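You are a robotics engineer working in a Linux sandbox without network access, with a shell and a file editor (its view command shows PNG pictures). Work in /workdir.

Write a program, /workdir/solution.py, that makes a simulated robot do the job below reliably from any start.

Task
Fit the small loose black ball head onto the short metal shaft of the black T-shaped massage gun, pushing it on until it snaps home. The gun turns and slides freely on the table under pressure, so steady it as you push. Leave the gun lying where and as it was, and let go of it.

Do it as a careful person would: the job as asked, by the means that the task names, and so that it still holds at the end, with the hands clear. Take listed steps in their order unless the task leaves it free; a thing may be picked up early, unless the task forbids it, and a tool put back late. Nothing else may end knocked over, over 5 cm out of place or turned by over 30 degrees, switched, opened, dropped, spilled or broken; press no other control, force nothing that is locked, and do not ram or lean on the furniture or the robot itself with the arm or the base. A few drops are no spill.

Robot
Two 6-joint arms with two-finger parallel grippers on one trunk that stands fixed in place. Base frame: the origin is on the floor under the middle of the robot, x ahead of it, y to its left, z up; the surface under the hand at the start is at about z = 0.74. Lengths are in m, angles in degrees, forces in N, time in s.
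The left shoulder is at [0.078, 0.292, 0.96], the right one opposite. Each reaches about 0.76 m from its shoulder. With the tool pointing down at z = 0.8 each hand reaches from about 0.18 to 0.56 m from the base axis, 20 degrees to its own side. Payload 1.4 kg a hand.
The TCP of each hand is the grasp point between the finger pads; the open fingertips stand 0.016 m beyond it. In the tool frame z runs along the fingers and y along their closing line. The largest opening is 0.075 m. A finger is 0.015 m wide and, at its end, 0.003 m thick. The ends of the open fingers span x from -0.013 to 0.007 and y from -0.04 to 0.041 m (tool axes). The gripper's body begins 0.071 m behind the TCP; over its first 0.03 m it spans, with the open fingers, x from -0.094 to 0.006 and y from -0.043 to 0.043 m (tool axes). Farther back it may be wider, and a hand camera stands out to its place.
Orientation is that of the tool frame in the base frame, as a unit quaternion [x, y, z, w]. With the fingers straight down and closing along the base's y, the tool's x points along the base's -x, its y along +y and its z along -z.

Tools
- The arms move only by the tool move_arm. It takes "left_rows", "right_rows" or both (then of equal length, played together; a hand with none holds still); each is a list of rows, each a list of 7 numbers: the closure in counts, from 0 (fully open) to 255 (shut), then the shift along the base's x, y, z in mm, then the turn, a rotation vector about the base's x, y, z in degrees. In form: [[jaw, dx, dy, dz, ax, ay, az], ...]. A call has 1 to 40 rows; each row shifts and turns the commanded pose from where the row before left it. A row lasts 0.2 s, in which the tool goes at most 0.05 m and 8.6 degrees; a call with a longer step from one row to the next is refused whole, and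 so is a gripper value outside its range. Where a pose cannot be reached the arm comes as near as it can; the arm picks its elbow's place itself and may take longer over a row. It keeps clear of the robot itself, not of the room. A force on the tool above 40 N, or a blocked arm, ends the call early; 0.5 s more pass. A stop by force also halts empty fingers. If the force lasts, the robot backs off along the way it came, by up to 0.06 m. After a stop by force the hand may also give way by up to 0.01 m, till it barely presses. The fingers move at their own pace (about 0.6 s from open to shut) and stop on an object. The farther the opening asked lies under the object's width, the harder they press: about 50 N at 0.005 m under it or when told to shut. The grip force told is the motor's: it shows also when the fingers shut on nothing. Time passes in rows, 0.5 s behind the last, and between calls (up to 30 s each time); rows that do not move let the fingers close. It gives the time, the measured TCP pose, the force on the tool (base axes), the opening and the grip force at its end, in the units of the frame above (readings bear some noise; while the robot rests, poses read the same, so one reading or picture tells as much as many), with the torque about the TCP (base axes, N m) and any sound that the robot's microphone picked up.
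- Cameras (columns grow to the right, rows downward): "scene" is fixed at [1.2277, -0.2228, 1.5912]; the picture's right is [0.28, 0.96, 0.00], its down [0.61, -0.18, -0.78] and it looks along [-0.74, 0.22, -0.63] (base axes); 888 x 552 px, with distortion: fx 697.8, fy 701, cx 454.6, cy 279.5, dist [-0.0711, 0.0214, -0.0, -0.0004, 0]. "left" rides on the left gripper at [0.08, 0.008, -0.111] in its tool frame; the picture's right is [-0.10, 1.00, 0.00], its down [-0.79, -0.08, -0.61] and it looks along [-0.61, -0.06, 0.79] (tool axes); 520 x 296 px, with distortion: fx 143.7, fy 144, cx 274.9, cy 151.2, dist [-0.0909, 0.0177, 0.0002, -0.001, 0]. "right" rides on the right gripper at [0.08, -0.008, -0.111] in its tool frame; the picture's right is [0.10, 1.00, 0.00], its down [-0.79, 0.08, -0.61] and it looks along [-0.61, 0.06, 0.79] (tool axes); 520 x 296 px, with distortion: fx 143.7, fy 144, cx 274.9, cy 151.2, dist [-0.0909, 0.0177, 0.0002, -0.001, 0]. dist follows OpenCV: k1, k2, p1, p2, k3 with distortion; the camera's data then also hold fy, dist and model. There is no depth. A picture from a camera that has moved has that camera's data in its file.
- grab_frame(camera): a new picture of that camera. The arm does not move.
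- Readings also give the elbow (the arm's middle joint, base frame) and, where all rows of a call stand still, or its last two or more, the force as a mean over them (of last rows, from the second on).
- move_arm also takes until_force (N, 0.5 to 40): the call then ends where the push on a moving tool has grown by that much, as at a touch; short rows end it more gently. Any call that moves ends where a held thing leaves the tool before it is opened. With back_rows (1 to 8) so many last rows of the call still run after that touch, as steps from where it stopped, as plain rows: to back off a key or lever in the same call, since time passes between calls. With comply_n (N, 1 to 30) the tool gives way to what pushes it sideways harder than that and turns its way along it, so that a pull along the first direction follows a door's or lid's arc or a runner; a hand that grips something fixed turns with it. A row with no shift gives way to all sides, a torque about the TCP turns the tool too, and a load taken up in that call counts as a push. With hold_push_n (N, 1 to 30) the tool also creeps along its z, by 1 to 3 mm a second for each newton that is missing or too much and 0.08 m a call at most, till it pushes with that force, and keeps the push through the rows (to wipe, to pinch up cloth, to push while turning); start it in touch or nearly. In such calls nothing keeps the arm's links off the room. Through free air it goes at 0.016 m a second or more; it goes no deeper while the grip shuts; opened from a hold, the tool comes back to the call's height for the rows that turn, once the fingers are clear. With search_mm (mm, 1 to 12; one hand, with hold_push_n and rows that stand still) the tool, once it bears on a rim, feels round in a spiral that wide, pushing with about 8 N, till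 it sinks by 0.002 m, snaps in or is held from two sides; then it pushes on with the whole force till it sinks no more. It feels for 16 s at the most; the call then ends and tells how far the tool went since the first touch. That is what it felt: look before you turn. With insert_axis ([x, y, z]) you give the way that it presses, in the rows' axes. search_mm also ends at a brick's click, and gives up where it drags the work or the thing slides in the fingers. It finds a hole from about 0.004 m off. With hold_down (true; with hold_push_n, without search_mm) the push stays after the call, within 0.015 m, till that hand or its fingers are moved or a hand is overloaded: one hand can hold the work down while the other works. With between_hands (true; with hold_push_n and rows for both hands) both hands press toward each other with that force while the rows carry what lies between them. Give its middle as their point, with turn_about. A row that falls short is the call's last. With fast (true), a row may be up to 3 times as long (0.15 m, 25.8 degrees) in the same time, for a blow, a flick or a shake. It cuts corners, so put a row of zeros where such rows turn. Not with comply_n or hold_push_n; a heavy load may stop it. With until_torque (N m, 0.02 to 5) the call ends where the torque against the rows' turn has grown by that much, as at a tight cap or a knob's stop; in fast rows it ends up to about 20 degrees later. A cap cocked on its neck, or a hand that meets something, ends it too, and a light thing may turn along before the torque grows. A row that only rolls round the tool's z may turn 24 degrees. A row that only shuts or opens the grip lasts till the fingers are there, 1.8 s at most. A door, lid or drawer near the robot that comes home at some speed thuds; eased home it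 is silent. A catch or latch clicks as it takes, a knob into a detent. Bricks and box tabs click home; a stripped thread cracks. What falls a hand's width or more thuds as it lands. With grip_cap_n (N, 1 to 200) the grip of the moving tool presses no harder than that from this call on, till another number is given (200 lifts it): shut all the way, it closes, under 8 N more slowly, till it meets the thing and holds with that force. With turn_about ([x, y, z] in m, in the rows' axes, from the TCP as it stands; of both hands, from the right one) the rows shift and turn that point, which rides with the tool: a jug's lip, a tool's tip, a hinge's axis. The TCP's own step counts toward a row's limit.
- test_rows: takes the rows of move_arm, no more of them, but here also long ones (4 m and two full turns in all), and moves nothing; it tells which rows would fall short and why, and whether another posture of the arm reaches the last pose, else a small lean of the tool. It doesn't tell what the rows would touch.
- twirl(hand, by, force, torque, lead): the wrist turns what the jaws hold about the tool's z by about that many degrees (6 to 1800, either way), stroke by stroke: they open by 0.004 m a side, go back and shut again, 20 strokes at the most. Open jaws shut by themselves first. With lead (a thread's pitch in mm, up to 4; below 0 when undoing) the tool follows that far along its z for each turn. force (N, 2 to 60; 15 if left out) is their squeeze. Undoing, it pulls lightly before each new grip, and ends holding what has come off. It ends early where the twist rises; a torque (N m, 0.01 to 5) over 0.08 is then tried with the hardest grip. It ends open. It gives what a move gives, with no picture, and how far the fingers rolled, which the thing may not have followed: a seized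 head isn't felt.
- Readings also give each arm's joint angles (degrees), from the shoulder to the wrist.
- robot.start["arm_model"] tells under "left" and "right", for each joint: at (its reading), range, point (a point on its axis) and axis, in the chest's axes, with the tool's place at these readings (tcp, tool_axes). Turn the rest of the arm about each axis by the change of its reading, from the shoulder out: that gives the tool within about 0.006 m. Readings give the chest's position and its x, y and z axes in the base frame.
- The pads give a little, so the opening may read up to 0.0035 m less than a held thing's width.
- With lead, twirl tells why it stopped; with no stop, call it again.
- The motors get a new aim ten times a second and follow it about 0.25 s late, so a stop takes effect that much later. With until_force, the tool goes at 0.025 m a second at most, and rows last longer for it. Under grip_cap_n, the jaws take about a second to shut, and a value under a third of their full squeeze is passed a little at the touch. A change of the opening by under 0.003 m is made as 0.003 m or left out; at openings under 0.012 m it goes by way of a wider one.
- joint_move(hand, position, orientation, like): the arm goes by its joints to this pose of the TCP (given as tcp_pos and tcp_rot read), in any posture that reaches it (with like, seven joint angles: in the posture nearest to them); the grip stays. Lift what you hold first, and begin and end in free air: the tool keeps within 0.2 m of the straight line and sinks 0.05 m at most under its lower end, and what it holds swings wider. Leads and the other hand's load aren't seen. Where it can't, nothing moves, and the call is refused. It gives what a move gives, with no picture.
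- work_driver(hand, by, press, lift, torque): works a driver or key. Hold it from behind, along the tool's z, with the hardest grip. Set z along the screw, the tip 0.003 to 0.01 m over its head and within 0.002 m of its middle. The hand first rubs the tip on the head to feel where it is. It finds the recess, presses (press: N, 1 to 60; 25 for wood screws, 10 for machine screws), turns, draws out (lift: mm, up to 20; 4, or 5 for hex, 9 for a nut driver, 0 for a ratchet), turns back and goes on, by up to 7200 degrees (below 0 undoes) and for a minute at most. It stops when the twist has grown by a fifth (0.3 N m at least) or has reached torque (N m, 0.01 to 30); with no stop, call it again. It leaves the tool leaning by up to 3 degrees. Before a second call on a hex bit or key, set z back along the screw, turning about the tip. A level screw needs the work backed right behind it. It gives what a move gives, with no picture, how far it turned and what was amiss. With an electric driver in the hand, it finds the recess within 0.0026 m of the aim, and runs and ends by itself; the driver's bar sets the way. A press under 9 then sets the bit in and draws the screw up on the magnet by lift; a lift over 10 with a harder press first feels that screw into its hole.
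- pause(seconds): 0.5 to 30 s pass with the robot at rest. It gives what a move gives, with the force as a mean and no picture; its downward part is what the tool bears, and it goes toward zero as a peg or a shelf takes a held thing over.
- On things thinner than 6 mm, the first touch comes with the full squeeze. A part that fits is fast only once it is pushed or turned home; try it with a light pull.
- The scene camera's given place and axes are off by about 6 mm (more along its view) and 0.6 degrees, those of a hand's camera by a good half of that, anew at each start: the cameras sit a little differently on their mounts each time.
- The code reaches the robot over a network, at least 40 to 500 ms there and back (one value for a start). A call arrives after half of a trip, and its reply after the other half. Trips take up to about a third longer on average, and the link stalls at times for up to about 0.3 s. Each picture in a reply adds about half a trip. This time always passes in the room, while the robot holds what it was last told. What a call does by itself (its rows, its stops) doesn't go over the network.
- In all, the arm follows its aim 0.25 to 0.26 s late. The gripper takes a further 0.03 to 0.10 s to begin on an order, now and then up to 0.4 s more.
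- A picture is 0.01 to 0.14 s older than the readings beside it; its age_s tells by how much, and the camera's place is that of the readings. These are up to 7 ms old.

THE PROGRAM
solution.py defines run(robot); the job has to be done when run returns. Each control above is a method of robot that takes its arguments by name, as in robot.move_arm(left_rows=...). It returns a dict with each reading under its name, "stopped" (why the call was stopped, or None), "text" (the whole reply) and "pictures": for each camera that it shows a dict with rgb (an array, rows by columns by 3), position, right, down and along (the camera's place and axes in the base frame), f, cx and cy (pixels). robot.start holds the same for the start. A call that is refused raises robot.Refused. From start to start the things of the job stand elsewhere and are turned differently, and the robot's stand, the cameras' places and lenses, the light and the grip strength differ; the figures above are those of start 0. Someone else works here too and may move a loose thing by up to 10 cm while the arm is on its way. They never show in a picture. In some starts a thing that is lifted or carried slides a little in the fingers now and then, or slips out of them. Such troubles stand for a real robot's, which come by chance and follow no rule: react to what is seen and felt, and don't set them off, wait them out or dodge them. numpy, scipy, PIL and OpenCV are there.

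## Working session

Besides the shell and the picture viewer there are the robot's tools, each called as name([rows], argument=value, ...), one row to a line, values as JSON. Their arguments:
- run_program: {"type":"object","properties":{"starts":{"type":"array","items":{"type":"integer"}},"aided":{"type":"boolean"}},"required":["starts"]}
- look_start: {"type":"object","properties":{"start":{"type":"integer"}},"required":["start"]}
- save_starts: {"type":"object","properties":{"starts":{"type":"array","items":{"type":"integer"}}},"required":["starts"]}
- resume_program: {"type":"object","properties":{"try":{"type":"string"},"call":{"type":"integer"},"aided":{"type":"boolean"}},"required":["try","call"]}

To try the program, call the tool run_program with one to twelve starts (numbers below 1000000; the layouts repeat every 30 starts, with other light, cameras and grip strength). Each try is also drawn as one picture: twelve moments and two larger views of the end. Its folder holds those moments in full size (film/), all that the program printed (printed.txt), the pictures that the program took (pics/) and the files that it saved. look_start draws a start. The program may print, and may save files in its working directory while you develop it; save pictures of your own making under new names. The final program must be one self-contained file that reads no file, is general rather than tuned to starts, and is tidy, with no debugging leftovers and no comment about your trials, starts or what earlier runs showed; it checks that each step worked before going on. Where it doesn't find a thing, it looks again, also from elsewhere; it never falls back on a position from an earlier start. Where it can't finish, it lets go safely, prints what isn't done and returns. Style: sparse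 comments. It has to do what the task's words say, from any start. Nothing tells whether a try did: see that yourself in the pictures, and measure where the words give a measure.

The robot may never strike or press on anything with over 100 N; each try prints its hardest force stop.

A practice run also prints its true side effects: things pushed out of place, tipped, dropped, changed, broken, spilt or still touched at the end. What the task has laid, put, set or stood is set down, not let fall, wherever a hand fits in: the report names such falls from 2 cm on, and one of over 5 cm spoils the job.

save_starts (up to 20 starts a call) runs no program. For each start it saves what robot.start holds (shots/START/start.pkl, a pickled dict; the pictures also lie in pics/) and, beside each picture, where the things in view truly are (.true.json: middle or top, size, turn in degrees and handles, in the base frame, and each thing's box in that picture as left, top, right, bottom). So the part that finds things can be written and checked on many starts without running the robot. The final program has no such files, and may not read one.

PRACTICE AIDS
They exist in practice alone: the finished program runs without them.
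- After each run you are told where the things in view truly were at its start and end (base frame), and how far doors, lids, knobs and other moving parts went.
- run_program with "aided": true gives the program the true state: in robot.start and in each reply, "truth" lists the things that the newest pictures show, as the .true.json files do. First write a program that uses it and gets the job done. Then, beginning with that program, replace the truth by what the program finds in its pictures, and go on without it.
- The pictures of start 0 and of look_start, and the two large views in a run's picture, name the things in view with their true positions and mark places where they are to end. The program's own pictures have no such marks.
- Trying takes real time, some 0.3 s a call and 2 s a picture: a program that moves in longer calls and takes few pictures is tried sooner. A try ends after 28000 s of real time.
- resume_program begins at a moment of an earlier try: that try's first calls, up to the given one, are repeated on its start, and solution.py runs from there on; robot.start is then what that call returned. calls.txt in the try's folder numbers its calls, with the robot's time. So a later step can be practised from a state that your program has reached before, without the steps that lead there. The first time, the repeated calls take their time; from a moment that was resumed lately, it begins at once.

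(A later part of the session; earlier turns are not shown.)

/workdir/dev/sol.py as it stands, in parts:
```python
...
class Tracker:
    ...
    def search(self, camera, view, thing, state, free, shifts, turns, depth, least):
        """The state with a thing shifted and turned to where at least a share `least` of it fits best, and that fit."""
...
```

```bash
cd /workdir; python - <<'E'
import re,numpy as np
t=open('/workdir/runs/066_start139/log.txt').read(); G=eval(re.search(r'^GUNS (.*)$',t,re.M)[1]); print([g[:4] for g in G if 33<g[0]<52 or g[0]>70])
E
awk '/^# release_ball/{f=1} f' runs/066_start139/log.txt | grep -v '^GUNS' | cut -c1-165; grep -E '^(L| ) +(3[4-9]|4[0-6]) ' runs/066_start139/log.txt | cut -c1-165
```

```text
[(34, 0.443, 0.149, 139.0), (35, 0.48, 0.202, 140.0), (37, 0.494, 0.222, 140.0), (39, 0.494, 0.222, 140.0), (41, 0.494, 0.222, 140.0), (42, 0.494, 0.222, 140.0), (44, 0.494, 0.222, 140.0), (45, 0.494, 0.222, 140.0), (46, 0.494, 0.222, 140.0), (48, 0.494, 0.222, 140.0), (50, 0.449, 0.135, 180.0), (72, 0.449, 0.135, 180.0), (73, 0.499, 0.224, 140.0), (76, 0.505, 0.236, 140.0), (79, 0.505, 0.236, 140.0), (80, 0.505, 0.236, 140.0), (81, 0.505, 0.236, 140.0)]
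# release_ball
   68  80.7 move r1 p[ 362.8   95.7  778.8] F[-0.1  0.5 -0.2] g44.9 true[ 29.   0.   0.] t1 
   69  82.1 move r4 p[ 341.7   99.3  815.8] F[ 1.3  1.1 -2. ] g44.9 true[ 29.   0.   0.] t1 
L  70 left  ss c1 g46/71 b83/90 est[ 28.8   0.3   0.5] true[ 29.   0.   0.] tilt1/1 dg[-7.9 -3.9  0.3]-1.0 db[-7.7 -3.7  0.8]
L  71 right ss c2 g36/49 b90/90 est[ 28.8   0.3   0.6] true[ 29.   0.   0.] tilt1/1 dg[-8.2 -3.8  0.5]-1.0 db[-8.  -3.6  1.1]
# leave_gun
# slide_gun 0.005
# step_aside right
   72  84.4 move r4 p[ 361.8   16.7  852.3] F[ 0.7  2.  -0.1] g44.9 true[ 29.   0.   0.] t1 
   73  88.0 move l15 p[ 506.7  214.3  763.3] F[-7.5 -0.5  2.2] g36.6 true[29.8 -0.4  0. ] t1 
L  74 left  ss c1 g46/71 b88/90 est[ 28.8   0.2   0.5] true[29.8 -0.4  0. ] tilt1/1 dg[-2.6  2.1  0.5]-0.9 db[-2.   1.4  1. ]
L  75 scene ss c9 g57/69 b42/42 est[ 28.8   0.2   0.3] true[29.8 -0.4  0. ] tilt1/1 dg[-6.4 -3.6 -0.6]-1.0 db[-5.7 -4.2 -0.3]
# step_aside right
   76  89.8 move l3 p[ 513.1  226.2  763.4] F[-6.4 -0.5  1.3] g36.6 true[28.4 -0.3  0. ] t1 
L  77 left  ss c1 g46/72 b88/90 est[ 28.9   0.1   0.3] true[28.4 -0.3  0. ] tilt1/1 dg[-5.6 -3.8 -0.4]-0.6 db[-6.1 -3.5 -0.2]
L  78 scene ss c1 g60/70 b40/40 est[ 28.9   0.1   0.2] true[28.4 -0.3  0. ] tilt1/1 dg[-6.  -4.  -0.7]-0.7 db[-6.4 -3.7 -0.4]
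# release_gun
   79  91.7 move l1 p[ 512.9  225.6  763.9] F[ 0.6 -0.2 -0.1] g64.4 true[28.4 -0.3  0. ] t1 
# step_aside right
   80  93.2 move l5 p[ 508.8  230.   810.3] F[-7.2  0.3 -1.8] g64.4 true[28.4 -0.3  0. ] t1 
# clear_hands
# step_aside left
   81  94.9 move l5 p[ 461.8  236.1  907.8] F[ 3.8 -1.8  0.5] g64.4 true[28.4 -0.3  0. ] t1 
# step_aside right
# locate gun
L  82 scene ss c1 g83/95 b69/69 est[ 28.8   0.1   0.1] true[28.4 -0.3  0. ] tilt1/1 dg[-5.8 -4.  -0.4]-0.7 db[-6.3 -3.7 -0.3]
L  83 left  ss c1 g84/99 b90/90 est[ 28.9   0.1   0.1] true[28.4 -0.3  0. ] tilt1/1 dg[-5.9 -3.8 -0.5]-0.6 db[-6.4 -3.5 -0.4]
L  84 right ss c1 g79/100 b88/88 est[ 28.8   0.1   0.1] true[28.4 -0.3  0. ] tilt1/1 dg[-5.8 -3.9 -0.4]-0.6 db[-6.2 -3.6 -0.3]
L  85 scene ss c0 g84/95 b69/69 est[ 28.8   0.1   0. ] true[28.4 -0.3  0. ] tilt1/1 dg[-5.8 -3.9 -0.4]-0.6 db[-6.2 -3.6 -0.3]
BALLZ [0.746, 0.776]
END 85 94.9 (array([28.4, -0.3,  0. ]), 1)
   34  43.2 move r8 p[ 443.4 -135.6  914.5] F[ 3.   3.3 -0.6] g24.8 true[-239.7  163.6  140. ] t0 
   35  46.0 move l11 p[ 446.2  137.8  828.7] F[-3.1  1.3 -0.8] g75.0 true[-241.6  232.7  140. ] t0 
L  36 left  sh c1 g78/85 l70/70 est[-243.   243.   134.3] true[-242.8  251.3  140. ] tilt0/1 dg[ -9.7 -12.3   0.1]-1.0 db[-8.2 -4.4 -0.7]
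   37  47.2 move l1 p[ 446.2  137.9  828.6] F[-5.4  1.9  0.4] g75.0 true[-243.7  257.1  140. ] t0 
L  38 scene sh c18 g53/72 est[-245.1  259.3  133.7] true[-243.7  257.1  140. ] tilt0/1 dg[-6.7 -2.9  0.1]-0.8 db[-10.   -3.5  -0.7]
   39  49.5 move l4 p[ 493.7  205.1  819.6] F[ 0.8 -0.1 -0.7] g75.0 true[-243.7  257.1  140. ] t0 
L  40 left  sh c0 g93/100 l100/100 est[-246.2  277.8  133.6] true[-243.7  257.1  140. ] tilt0/1 dg[  3.4  12.    0. ]-0.6 db[-10.1  -3.5  -0.7]
   41  51.5 move l6 p[ 505.7  208.8  806.1] F[-0.8 -0.4  1.7] g75.0 true[-243.7  257.1  140. ] t0 
   42  53.1 move l5 p[ 501.1  212.   791.8] F[ 0.3 -0.8  1.3] g75.0 true[-243.7  257.1  140. ] t0 
L  43 left  sh c0 g81/100 l100/100 est[-246.3  278.1  133.5] true[-243.7  257.1  140. ] tilt0/1 dg[  3.5  12.    0. ]-0.6 db[-10.2  -3.8  -0.8]
   44  54.5 move l1 p[ 499.9  212.5  789.8] F[-4.4 -0.3  0.6] g63.9 true[-243.7  257.1  140. ] t0 
   45  56.2 move l6 p[ 503.1  211.2  768.1] F[ 0.2 -0.1  2.1] g63.9 true[-243.7  257.1  140. ] t0 
   46  57.6 move l4 p[ 502.1  210.6  766.2] F[-1.6  0.3  1.4] g63.9 true[-243.7  257.1  140. ] t0 
```

```bash
cd /workdir/dev; wc -l p1.py p2.py p3.py; cat p3.py
```

```text
  686 p1.py
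  262 p2.py
  570 p3.py
 1518 total


# ---------------------------------------------------------------- doing

SHUT = 255
AWKWARD = 3.5  # the cost of a plan that is worth a second pick to avoid
BALL_SLACK, GUN_SLACK = np.array([0.002, 0.0007, 0.0016]), np.array([0.0025, 0.0015, 0.0025])
# Stages of lowering a hand: height over the grasp, multiple of the slack, opening.
GUN_STAGES = ((HOVER, 8, OPEN), (0.028, 2.5, OPEN), (0, 1, GUN_GAP))
BALL_STAGES = ((HOVER, 8, OPEN), (0.03, 4, OPEN), (0.01, 3, OPEN), (0.003, 1.5, 0.055), (0, 1, 0.046))
ANGLE_SLACK = 5 * DEG
# Small corrections spare the shoulder, whose friction is the greatest.
NIMBLE = np.array([1, 0, 1, 1, 1, 0.2])
# Forces up to these may be the joints' friction alone.
FRICTION = np.array([16, 16, 5.5])
# Loads on the ball, toward the gun and down: to feel whether the shaft has caught it, and to push it home.
FEELS = ((3, 0), (3, 5), (-6, 0), (0, 5))
PUSHES = ((4, 5), (7, 11), (7, 17), (7, 22), (6, 27), (5, 32))
ASIDES = (0, 0.0025, -0.0025)  # where to aim beside the shaft, one attempt after another
# Places from which a hand can look at the table, y being to its own side.
LOOKOUTS = np.array([[0.36, 0.3, 1.03], [0.36, 0.06, 1.03], [0.34, 0.14, 0.9]])
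EVERY_CAMERA = (*HANDS, "scene")


def strides(hand, joints):
    """The shifts (mm) and turns (degrees) from each posture to the next."""
    positions, axes = forward(hand, joints)
    return np.c_[1000 * np.diff(positions, axis=0), rotvec(axes[1:] @ np.swapaxes(axes[:-1], 1, 2)) / DEG]


class Arms:
    """Moves and looks, keeping the tracker up to date."""

    def __init__(self, robot):
        self.robot = robot
        self.tracker = Tracker(robot.start)
        self.aim = {hand: self.tracker.joints(hand) for hand in HANDS}
        self.jaw = {hand: 0 for hand in HANDS}
        self.holder, self.snapped = None, False
        pictures = robot.start["pictures"]
        for hand in HANDS:
            self.tracker.calibrate(hand, pictures[hand])
        for camera in ("scene", *HANDS):
            self.tracker.see(camera, pictures[camera])
        self.planner = Planner(self.tracker)
        for camera in EVERY_CAMERA:
            self.planner.clutter.carve(camera, pictures[camera])

    @property
    def gun(self):
        return self.tracker.frame("gun")

    def listen(self, reply):
        heard = str(reply.get("heard", ""))
        if "snap" in heard or "pop" in heard:
            self.snapped = heard.rfind("snap") > heard.rfind("pop")
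        return reply

    def move(self, paths, step=0.03, still=0):
        """Play paths of joint postures, one for each hand named; False if the robot cut them short."""
        corners = {hand: np.vstack([self.aim[hand], path]) for hand, path in paths.items()}
        if not all(np.isfinite(path).all() for path in corners.values()):
            return False
        rows = {hand: [] for hand in paths}
        for leg in range(len(next(iter(corners.values()))) - 1):
            tenths = np.vstack([strides(hand, np.linspace(*path[leg:leg + 2], 11)) for hand, path in corners.items()])
            count = int(10 * max(size(tenths[:, :3]).max() / 1000 / step, size(tenths[:, 3:]).max() / 7)) + 1
            for hand, path in corners.items():
                rows[hand] += strides(hand, np.linspace(*path[leg:leg + 2], count + 1)).tolist()
        rows = {hand + "_rows": [[self.jaw[hand], *row] for row in rows[hand] + [[0] * 6] * still] for hand in paths}
        for first in range(0, len(next(iter(rows.values()))), 40):
            reply = self.listen(self.robot.move_arm(**{name: steps[first:first + 40] for name, steps in rows.items()}))
            self.tracker.follow(reply)
            short = [hand for hand in paths
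                     if reply["stopped"] or any(key.startswith(hand + " hand out of reach") for key in reply)]
            if short:
                for hand in paths:
                    self.aim[hand] = self.tracker.joints(hand) if hand in short else corners[hand][-1]
                return False
        self.aim.update({hand: path[-1] for hand, path in corners.items()})
        return True

    def set_jaw(self, hand, gap):
        jaw, self.jaw[hand] = self.jaw[hand], int(SHUT * (1 - gap / OPEN))
        if jaw != self.jaw[hand]:
            self.move({hand: self.aim[hand]})

    def shift(self, hand, offset):
        position, axes = forward(hand, self.aim[hand])
        for share in (1, 0.7, 0.4):
            joints = inverse(hand, position + share * offset, axes)
            if joint_margin(joints) > 0:
                return self.move({hand: joints}, 0.015)

    def play(self, moves):
        for hand, path in moves:
            if path is None or not self.move({hand: path[1:]}, 0.02 if hand == self.tracker.carrier else 0.035, 1):
                raise Trouble(f"the {hand} arm did not get through")

    def travel(self, hand, position, axes, above):
        """Go to a place `above` a tool pose."""
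        goal, target = (inverse(hand, position + offset, axes) for offset in (above, 0))
        other = self.tracker.joints(OTHER[hand])
        if not np.isfinite([goal, target]).all():
            raise Trouble(f"a place is out of the {hand} hand's reach")
        if self.holder:
            self.play([(hand, self.planner.way(hand, self.aim[hand], goal, other)[1])])
        else:
            taken = self.planner.spheres(hand, np.array([goal, target]))
            self.play(self.planner.passage(hand, self.aim[hand], goal, taken, other))

    def step_aside(self, hand, postures, guns):
        """Move a hand clear of these postures of the other arm and these poses of the gun."""
        centres, radii = self.planner.spheres(OTHER[hand], postures)
        tips = [on(gun, GUN_TIPS)[0] for gun in guns]
        taken = np.concatenate([centres, tips], 1), np.r_[radii, [0.04] * len(GUN_TIPS)]
        self.play(self.planner.passage(OTHER[hand], postures[0], postures[0], taken, self.tracker.joints(hand))[:-1])

    def flex(self, hand, force):
        """By how much to aim the soft joints beyond where they are for the tool to push with this force."""
        return self.tracker.levers[hand][:3].T @ force / STIFFNESS

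    def correction(self, hand, offset):
        return NIMBLE * (np.linalg.pinv(self.tracker.levers[hand][:3] * NIMBLE) @ offset)

    def eased(self, hand, down):
        """The aim at which a hand presses down with just this force."""
        return self.aim[hand] + self.flex(hand, (self.tracker.force[hand][2] - down) * UP)

    def miss(self, hand, point, target, axes):
        """How far a point of the tool is from its target, and by what angle the tool is off."""
        position, now = self.tracker.frame(hand)
        return target - position - now @ point, size(rotvec(axes @ now.T))

    def within(self, hand, point, target, axes, slack):
        """`slack` holds the tolerated offsets as rows, at right angles to one another."""
        offset, angle = self.miss(hand, point, target, axes)
        return size(slack @ offset / dot(slack, slack)) < 1 and angle < ANGLE_SLACK

    def relieve(self, hand):
        """Lift an empty hand that has come down on something."""
        excess = self.tracker.force[hand][2] - FRICTION[2]
        if excess > 0 and self.tracker.touch_table(hand):
            self.shift(hand, (0.003 + 0.001 * excess) * UP)
        elif excess > 3:
            raise Trouble(f"the {hand} hand met something")

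    def steer(self, hand, point, target, axes, slack, tries=8):
        """Bring a point of the tool to a target, correcting by the readings for sag and friction."""
        for again in range(tries):
            if hand != self.tracker.carrier:
                self.relieve(hand)
            offset, angle = self.miss(hand, point, target, axes)
            stuck = again and any(-np.sign(offset) * self.tracker.force[hand] > FRICTION)
            home = self.snapped and hand == self.tracker.carrier
            if stuck or home or self.within(hand, point, target, axes, slack):
                return
            joints = self.tracker.joints(hand)
            if np.hypot(size(offset) / 0.01, angle / ANGLE_SLACK) > 1:
                step = inverse(hand, *self.tracker.as_read(hand, target - axes @ point, axes)) - joints
            else:
                step = self.correction(hand, 0.85 * offset)
            if not self.move({hand: self.aim[hand] + step}, 0.012, 3):
                raise Trouble(f"the {hand} hand could not get where it had to be")

    def picture(self, camera):
        return self.listen(self.robot.grab_frame(camera=camera))["pictures"][camera]

    def look(self, *cameras):
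        """The best that any of these cameras can tell of the gun and of the ball."""
        cameras = sorted(cameras, key=lambda camera: camera != self.tracker.carrier)
        reports = [self.tracker.see(camera, self.picture(camera)) for camera in cameras]
        telling = ("hidden", "missing", "seen").index
        return {thing: max((report[thing] for report in reports), key=telling) for thing in LOOSE}

    def go_to_lookout(self, hand, lookout):
        with suppress(Trouble):
            self.travel(hand, lookout * [1, np.sign(ARM_BASE[hand][1]), 1], turn(np.pi) @ tilted(20)[0], 0)

    def survey(self):
        """Look from both sides at what stands around the work."""
        for hand in HANDS:
            self.go_to_lookout(hand, LOOKOUTS[0])
        for camera in EVERY_CAMERA:
            picture = self.picture(camera)
            self.tracker.see(camera, picture)
            self.planner.clutter.carve(camera, picture)

    def locate(self, thing):
        """Find a loose thing, if need be all over the table and from other places."""
        if self.look("scene")[thing] == "seen" or self.look(*HANDS)[thing] == "seen":
            return
        self.tracker.known.discard(thing)
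        for lookout, hand in product(LOOKOUTS, [hand for hand in HANDS if hand != self.holder]):
            self.go_to_lookout(hand, lookout)
            if self.look("scene", hand)[thing] == "seen":
                return
        raise Trouble(f"the {thing} is nowhere to be seen")


class Job(Arms):
    def __init__(self, robot):
        super().__init__(robot)
        self.ball_rest = self.gun_rest = None
        self.ball_axes = np.eye(3)  # how the ball lies, or last lay
        self.ball_left = None  # where the fingers last let go of it
        self.tip = np.eye(3)  # the part of its tilt that is only supposed
        self.held_axes = None  # axes of the carrier at which the ball is upright
        self.fit_axes = None  # axes of the carrier at the shaft, in the gun frame
        self.misses = 0

    def places(self):
        """Where the things that lie loose are."""
        tips = on(self.gun, GUN_TIPS)[0]
        return np.vstack([tips, self.tracker.frame("ball")[0]]) if not self.tracker.carrier else tips

    def line_up(self, hand, point, grasp, slack, height):
        """Steer an open hand to a height over its grasp; gives its camera's report, or None if a thing was moved."""
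        places = self.places()
        for again in range(8):
            target, axes = grasp()
            if again or height < HOVER:
                self.steer(hand, point, target + height * UP, axes, slack[:, None] * axes.T)
            report = self.look(hand)
            if report["gun"] == "missing":
                self.look("scene")
            if size(self.places() - places).max() > 0.02:
                return None
            target, axes = grasp()
            if self.within(hand, point, target + height * UP, axes, 1.3 * slack[:, None] * axes.T):
                break
        return report

    def close_in(self, hand, thing, point, grasp, slack, stages):
        """Lower an open hand around a loose thing, looking on the way; False if something was moved meanwhile."""
        self.set_jaw(hand, OPEN)
        target, axes = grasp()
        self.travel(hand, target - axes @ point, axes, HOVER * UP)
        for height, wide, gap in stages:
            self.set_jaw(hand, gap)
            report = self.line_up(hand, point, grasp, wide * slack, height)
            if not report or report[thing] == "missing" or (report[thing] == "hidden" and height == HOVER):
                self.set_jaw(hand, OPEN)
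                self.shift(hand, (HOVER - height) * UP)
                return False
        return True

    def fetch_ball(self):
        def grasp():
            return self.tracker.frame("ball")[0], plan["pick"]
        for _ in range(6):
            for thing in LOOSE:
                self.locate(thing)
            self.follow_roll()
            plan = self.planner.plan((self.tracker.frame("ball")[0], self.ball_axes))
            if np.isinf(plan["cost"]):
                self.draw_gun_near()
                continue
            hand = plan["carrier"]
            if self.close_in(hand, "ball", BALL_IN_TOOL, grasp, BALL_SLACK, BALL_STAGES):
                self.ball_rest = self.tracker.frame("ball")[0]
                self.grip_ball(hand)
                self.shift(hand, HOVER * UP)
                self.check_ball()
                self.look(hand)
                return
        raise Trouble("the ball could not be picked up")

    def draw_gun_near(self):
        """Slide a gun that lies too far out for two hands part of the way toward them."""
        way = np.r_[WORK_SPOT - self.tracker.state[:2], 0]
        if size(way) < 0.08:
            raise Trouble("no posture lets both hands work on the gun")
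        place = self.gun[0] + 0.06 * unit(way), self.gun[1]
        if self.grip_gun(*self.planner.grip_to_slide(HANDS, place)):
            self.slide_gun(place, 0.02)
            self.release_gun()

    def grip_ball(self, hand):
        self.held_axes = self.ball_axes.T @ self.tracker.frame(hand)[1]
        self.set_jaw(hand, 0)
        self.tracker.take_ball(hand)
        self.check_ball()

    def loosen_ball(self, gap):
        hand = self.tracker.carrier
        self.ball_left, self.ball_axes = self.tracker.frame("ball")[0], self.tracker.frame(hand)[1] @ self.held_axes.T
        self.set_jaw(hand, gap)

    def follow_roll(self):
        """A ball that lies a little way from where it was let go has rolled there."""
        if self.ball_left is not None:
            way, self.ball_left = np.cross(UP, self.tracker.frame("ball")[0] - self.ball_left), None
            if 0.0045 < size(way) < 0.035:
                self.ball_axes = rot(way / BALL_RADIUS) @ self.ball_axes

    def has_ball(self):
        return 0.02 < self.tracker.gap[self.tracker.carrier] < 0.033

    def check_ball(self):
        if not self.has_ball():
            raise Trouble("the ball is not in the fingers")

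    def take_both(self):
        """Pick the ball up, anew if the gun comes to lie awkwardly for it, and grip the gun; gives its work pose."""
        for _ in range(6):
            if not self.tracker.carrier:
                self.fetch_ball()
            self.locate("gun")
            plan = self.planner.plan(held=self.held_axes)
            if plan["cost"] > AWKWARD:
                ball = self.planner.set_down(self.tracker.carrier, self.ball_rest, self.ball_axes, self.held_axes)
                if plan["cost"] >= self.planner.plan(ball)["cost"] + AWKWARD:
                    self.put_ball_back()
                    continue
            lay = self.grip_gun(OTHER[plan["carrier"]], *plan["hold"])
            if lay:
                return plan["place"] or lay
        raise Trouble("the gun could not be gripped")

    def grip_gun(self, hand, position, axes):
        """Gives the pose in which the gun lay, or None if it was moved meanwhile."""
        def grasp():
            return on(self.gun, position + axes @ GUN_IN_TOOL, axes)
        if not self.close_in(hand, "gun", GUN_IN_TOOL, grasp, GUN_SLACK, GUN_STAGES):
            return None
        lay = self.gun
        self.gun_rest = self.gun_rest or lay
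        self.set_jaw(hand, 0)
        self.holder = hand
        self.tracker.gripped.add("gun")
        self.tracker.loosen(GUN, [0.0015, 0.0015, 0.0005, 0.005, 0.01, 0.03])
        self.check_gun()
        self.look(hand)
        return lay

    def has_gun(self):
        return 0.03 < self.tracker.gap[self.holder] < 0.047

    def check_gun(self):
        if not self.has_gun():
            raise Trouble("the gun is not in the fingers")

    def slide_gun(self, place, slack):
        """Slide the gripped gun over the table to a pose, or as far toward it as the hand reaches."""
        hand = self.holder
        for _ in range(6):
            gun, (position, axes) = self.gun, self.tracker.frame(hand)
            if straying(gun, place) < slack:
                return
            grip = (position - gun[0]) @ gun[1], gun[1].T @ axes
            poses = [between(gun, place, share) for share in np.linspace(0, 1, 2 + int(straying(gun, place) / 0.02))]
            path = np.array([inverse(hand, *self.tracker.as_read(hand, *on(pose, *grip))) for pose in poses])
            reach = np.argmax(np.r_[joint_margin(path) < -5 * DEG, True])
            if reach < 2:
                return
            path, poses = np.clip(path[:reach], JOINT_MIN, JOINT_MAX), poses[:reach]
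            self.step_aside(OTHER[hand], path, poses)
            arrived = self.move({hand: path[1:] + self.aim[hand] - path[0]}, 0.012, 1)
            self.tracker.carry_gun(hand, (position, axes))
            self.check_gun()
            self.look(hand, "scene")
            if not arrived:
                raise Trouble("the gun could not be slid")

    def bring_ball(self, offset, slack, cameras):
        """Steer the ball to an offset from its seat until the cameras agree that it is there."""
        hand, axes = self.tracker.carrier, self.fit_axes
        for _ in range(4):
            if self.snapped:
                return
            limits = np.array(slack)[:, None] * self.gun[1].T
            self.steer(hand, self.tracker.state[BALL], *on(self.gun, SEAT + offset, axes), limits, 5)
            self.check_ball()
            self.look(*cameras)
            if self.within(hand, self.tracker.state[BALL], *on(self.gun, SEAT + offset, axes), 1.4 * limits):
                return

    def press(self, rest, along, down):
        """From the postures `rest`, press the ball toward the gun and down while the holder bears against it."""
        shaft = self.gun[1][:, 0]
        loads = {self.tracker.carrier: -along * shaft - down * UP,
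                 self.holder: 0.5 * along * shaft - (0.5 * abs(along) + 0.4 * max(down, -2 * down)) * UP}
        self.move({hand: rest[hand] + self.flex(hand, load) for hand, load in loads.items()}, 0.008, 2)
        self.tracker.unsettle(1.4)
        self.check_ball()

    def withstands(self, loads):
        """Put one load after another on the ball; True if it snapped home or stayed on the shaft throughout."""
        hand = self.tracker.carrier
        rest, stayed = {**self.aim, hand: self.eased(hand, 1.5)}, True
        for along, down in loads:
            if stayed and not self.snapped:
                self.press(rest, along, down)
                stayed = self.snapped or self.on_shaft()
        if stayed:
            self.press(rest, 0, 0)
        else:
            self.move({**rest, hand: rest[hand] + self.correction(hand, self.gun[1] @ [0.012, 0, 0.002])}, 0.008)
        return stayed

    def on_shaft(self, slack=0.006):
        self.look(*HANDS)
        offset = self.tracker.ball_on_gun() - SEAT
        return size(offset[:2]) < slack and -0.003 < offset[2] < 0.009

    def seek_shaft(self):
        """Offer the ball to the shaft till it snaps home or is caught."""
        for aside in ASIDES:
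            self.bring_ball([0.01, aside, 0.001], [0.003, 0.002, 0.0025], EVERY_CAMERA)
            for height in (-0.0015, 0.0025):
                self.bring_ball([0.0007, aside, height], [0.0018, 0.001, 0.0015], HANDS)
            if self.withstands(FEELS) and (self.snapped or self.on_shaft(0.003)):
                return
            self.check_gun()
        self.misses += 1
        raise Trouble("the ball does not go onto the shaft")

    def suppose_toppled(self):
        """Take it that the ball had tipped unnoticed before it was picked up, after each miss toward another side."""
        lay, held = self.ball_axes @ self.tip.T, self.tip @ self.held_axes
        about = turn((self.misses - 2) * 140 * DEG) @ unit(np.cross(UP, held[:, 1]))
        self.tip = rot(about * BALL_TOPPLED * (1 if upright(lay) else 0.55))
        self.ball_axes, self.held_axes = lay @ self.tip, self.tip.T @ held

    def regrip_ball(self):
        """Let the caught ball come square on the shaft, and take it again."""
        hand = self.tracker.carrier
        axes = self.tracker.frame(hand)[1]
        self.loosen_ball(LOOSE_GAP)
        self.tracker.seat_ball(0.003)
        if self.on_shaft():
            self.line_up(hand, BALL_IN_TOOL, lambda: (self.tracker.frame("ball")[0], axes), BALL_SLACK, 0)
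        if not self.on_shaft():
            self.tracker.lose_ball()
            raise Trouble("the ball fell off the shaft")
        self.ball_axes, self.tip, self.misses = np.eye(3), np.eye(3), 0
        self.grip_ball(hand)
        self.fit_axes = self.gun[1].T @ self.held_axes

    def fit_ball(self):
        hand = self.tracker.carrier
        self.fit_axes, path = self.planner.approach(self.aim[hand], self.held_axes)
        self.play([(hand, path)])
        self.check_ball()
        self.look(*EVERY_CAMERA)
        self.bring_ball([0.02, 0, 0.022], [0.005] * 3, [hand])
        for _ in range(4):
            self.seek_shaft()
            if not self.snapped:
                self.regrip_ball()
                self.withstands(PUSHES)
            if self.snapped:
                return
        raise Trouble("the ball did not snap home")

    def release_ball(self):
        hand = self.tracker.carrier
        if self.snapped:
            self.loosen_ball(LOOSE_GAP)
            self.tracker.seat_ball(0.001)
            away, closing = self.gun[1] @ APPROACH, self.tracker.frame(hand)[1][:, 1]
            self.shift(hand, away - (away @ closing) * closing)
        else:
            self.loosen_ball(BALL_GAP)
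            self.set_jaw(hand, OPEN)
            self.tracker.lose_ball()
            self.shift(hand, HOVER * UP)
        self.look(*HANDS)

    def release_gun(self):
        hand, self.holder = self.holder, None
        self.set_jaw(hand, GUN_GAP)
        self.tracker.gripped.discard("gun")
        self.tracker.settle_gun(0.002)
        position, axes = self.tracker.read[hand]
        with suppress(Trouble):
            self.step_aside(OTHER[hand], inverse(hand, position + 0.04 * UP, axes)[None], [self.gun])
        self.shift(hand, HOVER * UP)

    def clear_hands(self):
        for hand in HANDS:
            with suppress(Trouble):
                self.step_aside(hand, self.tracker.joints(OTHER[hand])[None], [self.gun])

    def leave_gun(self):
        """Put the gun back as it lay, should it have left that pose, and let go of it."""
        for _ in range(4):
            if self.holder:
                with suppress(Trouble):
                    self.slide_gun(self.gun_rest, 0.005)
                self.release_gun()
            self.clear_hands()
            self.locate("gun")
            if straying(self.gun, self.gun_rest) < 0.015:
                return
            empty = [hand for hand in HANDS if hand != self.tracker.carrier]
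            self.grip_gun(*self.planner.grip_to_slide(empty, self.gun_rest))
        raise Trouble("the gun does not lie as it did")

    def check_fit(self):
        if self.look(*EVERY_CAMERA)["ball"] == "missing" or not self.snapped:
            self.tracker.lose_ball()
            popped, self.snapped = not self.snapped, False
            self.locate("ball")
            if popped or size(self.tracker.ball_on_gun() - SEAT) > 0.015:
                raise Trouble("the ball came off again")

    def work(self):
        """Do whatever is still left to do."""
        if not self.snapped:
            if self.holder:
                self.leave_gun()
            self.slide_gun(self.take_both(), 0.012)
            self.fit_ball()
            self.release_ball()
        self.leave_gun()
        self.check_fit()

    def back_off(self):
        """After trouble: note what has left the fingers and lift the hands that hold nothing down."""
        self.planner.care = min(2 * self.planner.care, 4)
        if self.tracker.carrier and (self.snapped or not self.has_ball()):
            self.release_ball()
        elif self.tracker.bearer == "gun" and not self.snapped:
            self.tracker.lose_ball()
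        elif self.tracker.carrier and self.misses > 1:
            self.suppose_toppled()
        if self.holder and not self.has_gun():
            self.release_gun()
        for hand in HANDS:
            if hand != self.holder:
                if hand != self.tracker.carrier:
                    self.set_jaw(hand, OPEN)
                self.shift(hand, max(TABLE + 0.08 - self.tracker.read[hand][0][2], 0) * UP)

    def put_ball_back(self):
        hand = self.tracker.carrier
        place, ball_axes = self.planner.set_down(hand, self.ball_rest, self.ball_axes, self.held_axes)
        point, axes = self.tracker.state[BALL].copy(), ball_axes @ self.held_axes
        self.travel(hand, place - axes @ point, axes, HOVER * UP)
        self.steer(hand, point, place + 0.008 * UP, axes, 0.004 * np.eye(3))
        self.look(hand)
        self.steer(hand, point, place - 0.001 * UP, axes, np.diag([0.004, 0.004, 0.001]), 4)
        self.release_ball()

    def give_up(self):
        if self.gun_rest:
            with suppress(Trouble):
                self.leave_gun()
        if self.holder:
            self.release_gun()
        if self.tracker.carrier:
            self.put_ball_back()
        self.clear_hands()


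def run(robot):
    job, troubles = Job(robot), (Trouble, robot.Refused)
    job.survey()
    for _ in range(12):
        try:
            return job.work()
        except troubles as trouble:
            reason = trouble
            with suppress(*troubles):
                job.back_off()
    with suppress(*troubles):
        job.give_up()
    print(f"Not done: {'the gun is not back in place' if job.snapped else 'the ball head is not fitted'} ({reason}).")
```

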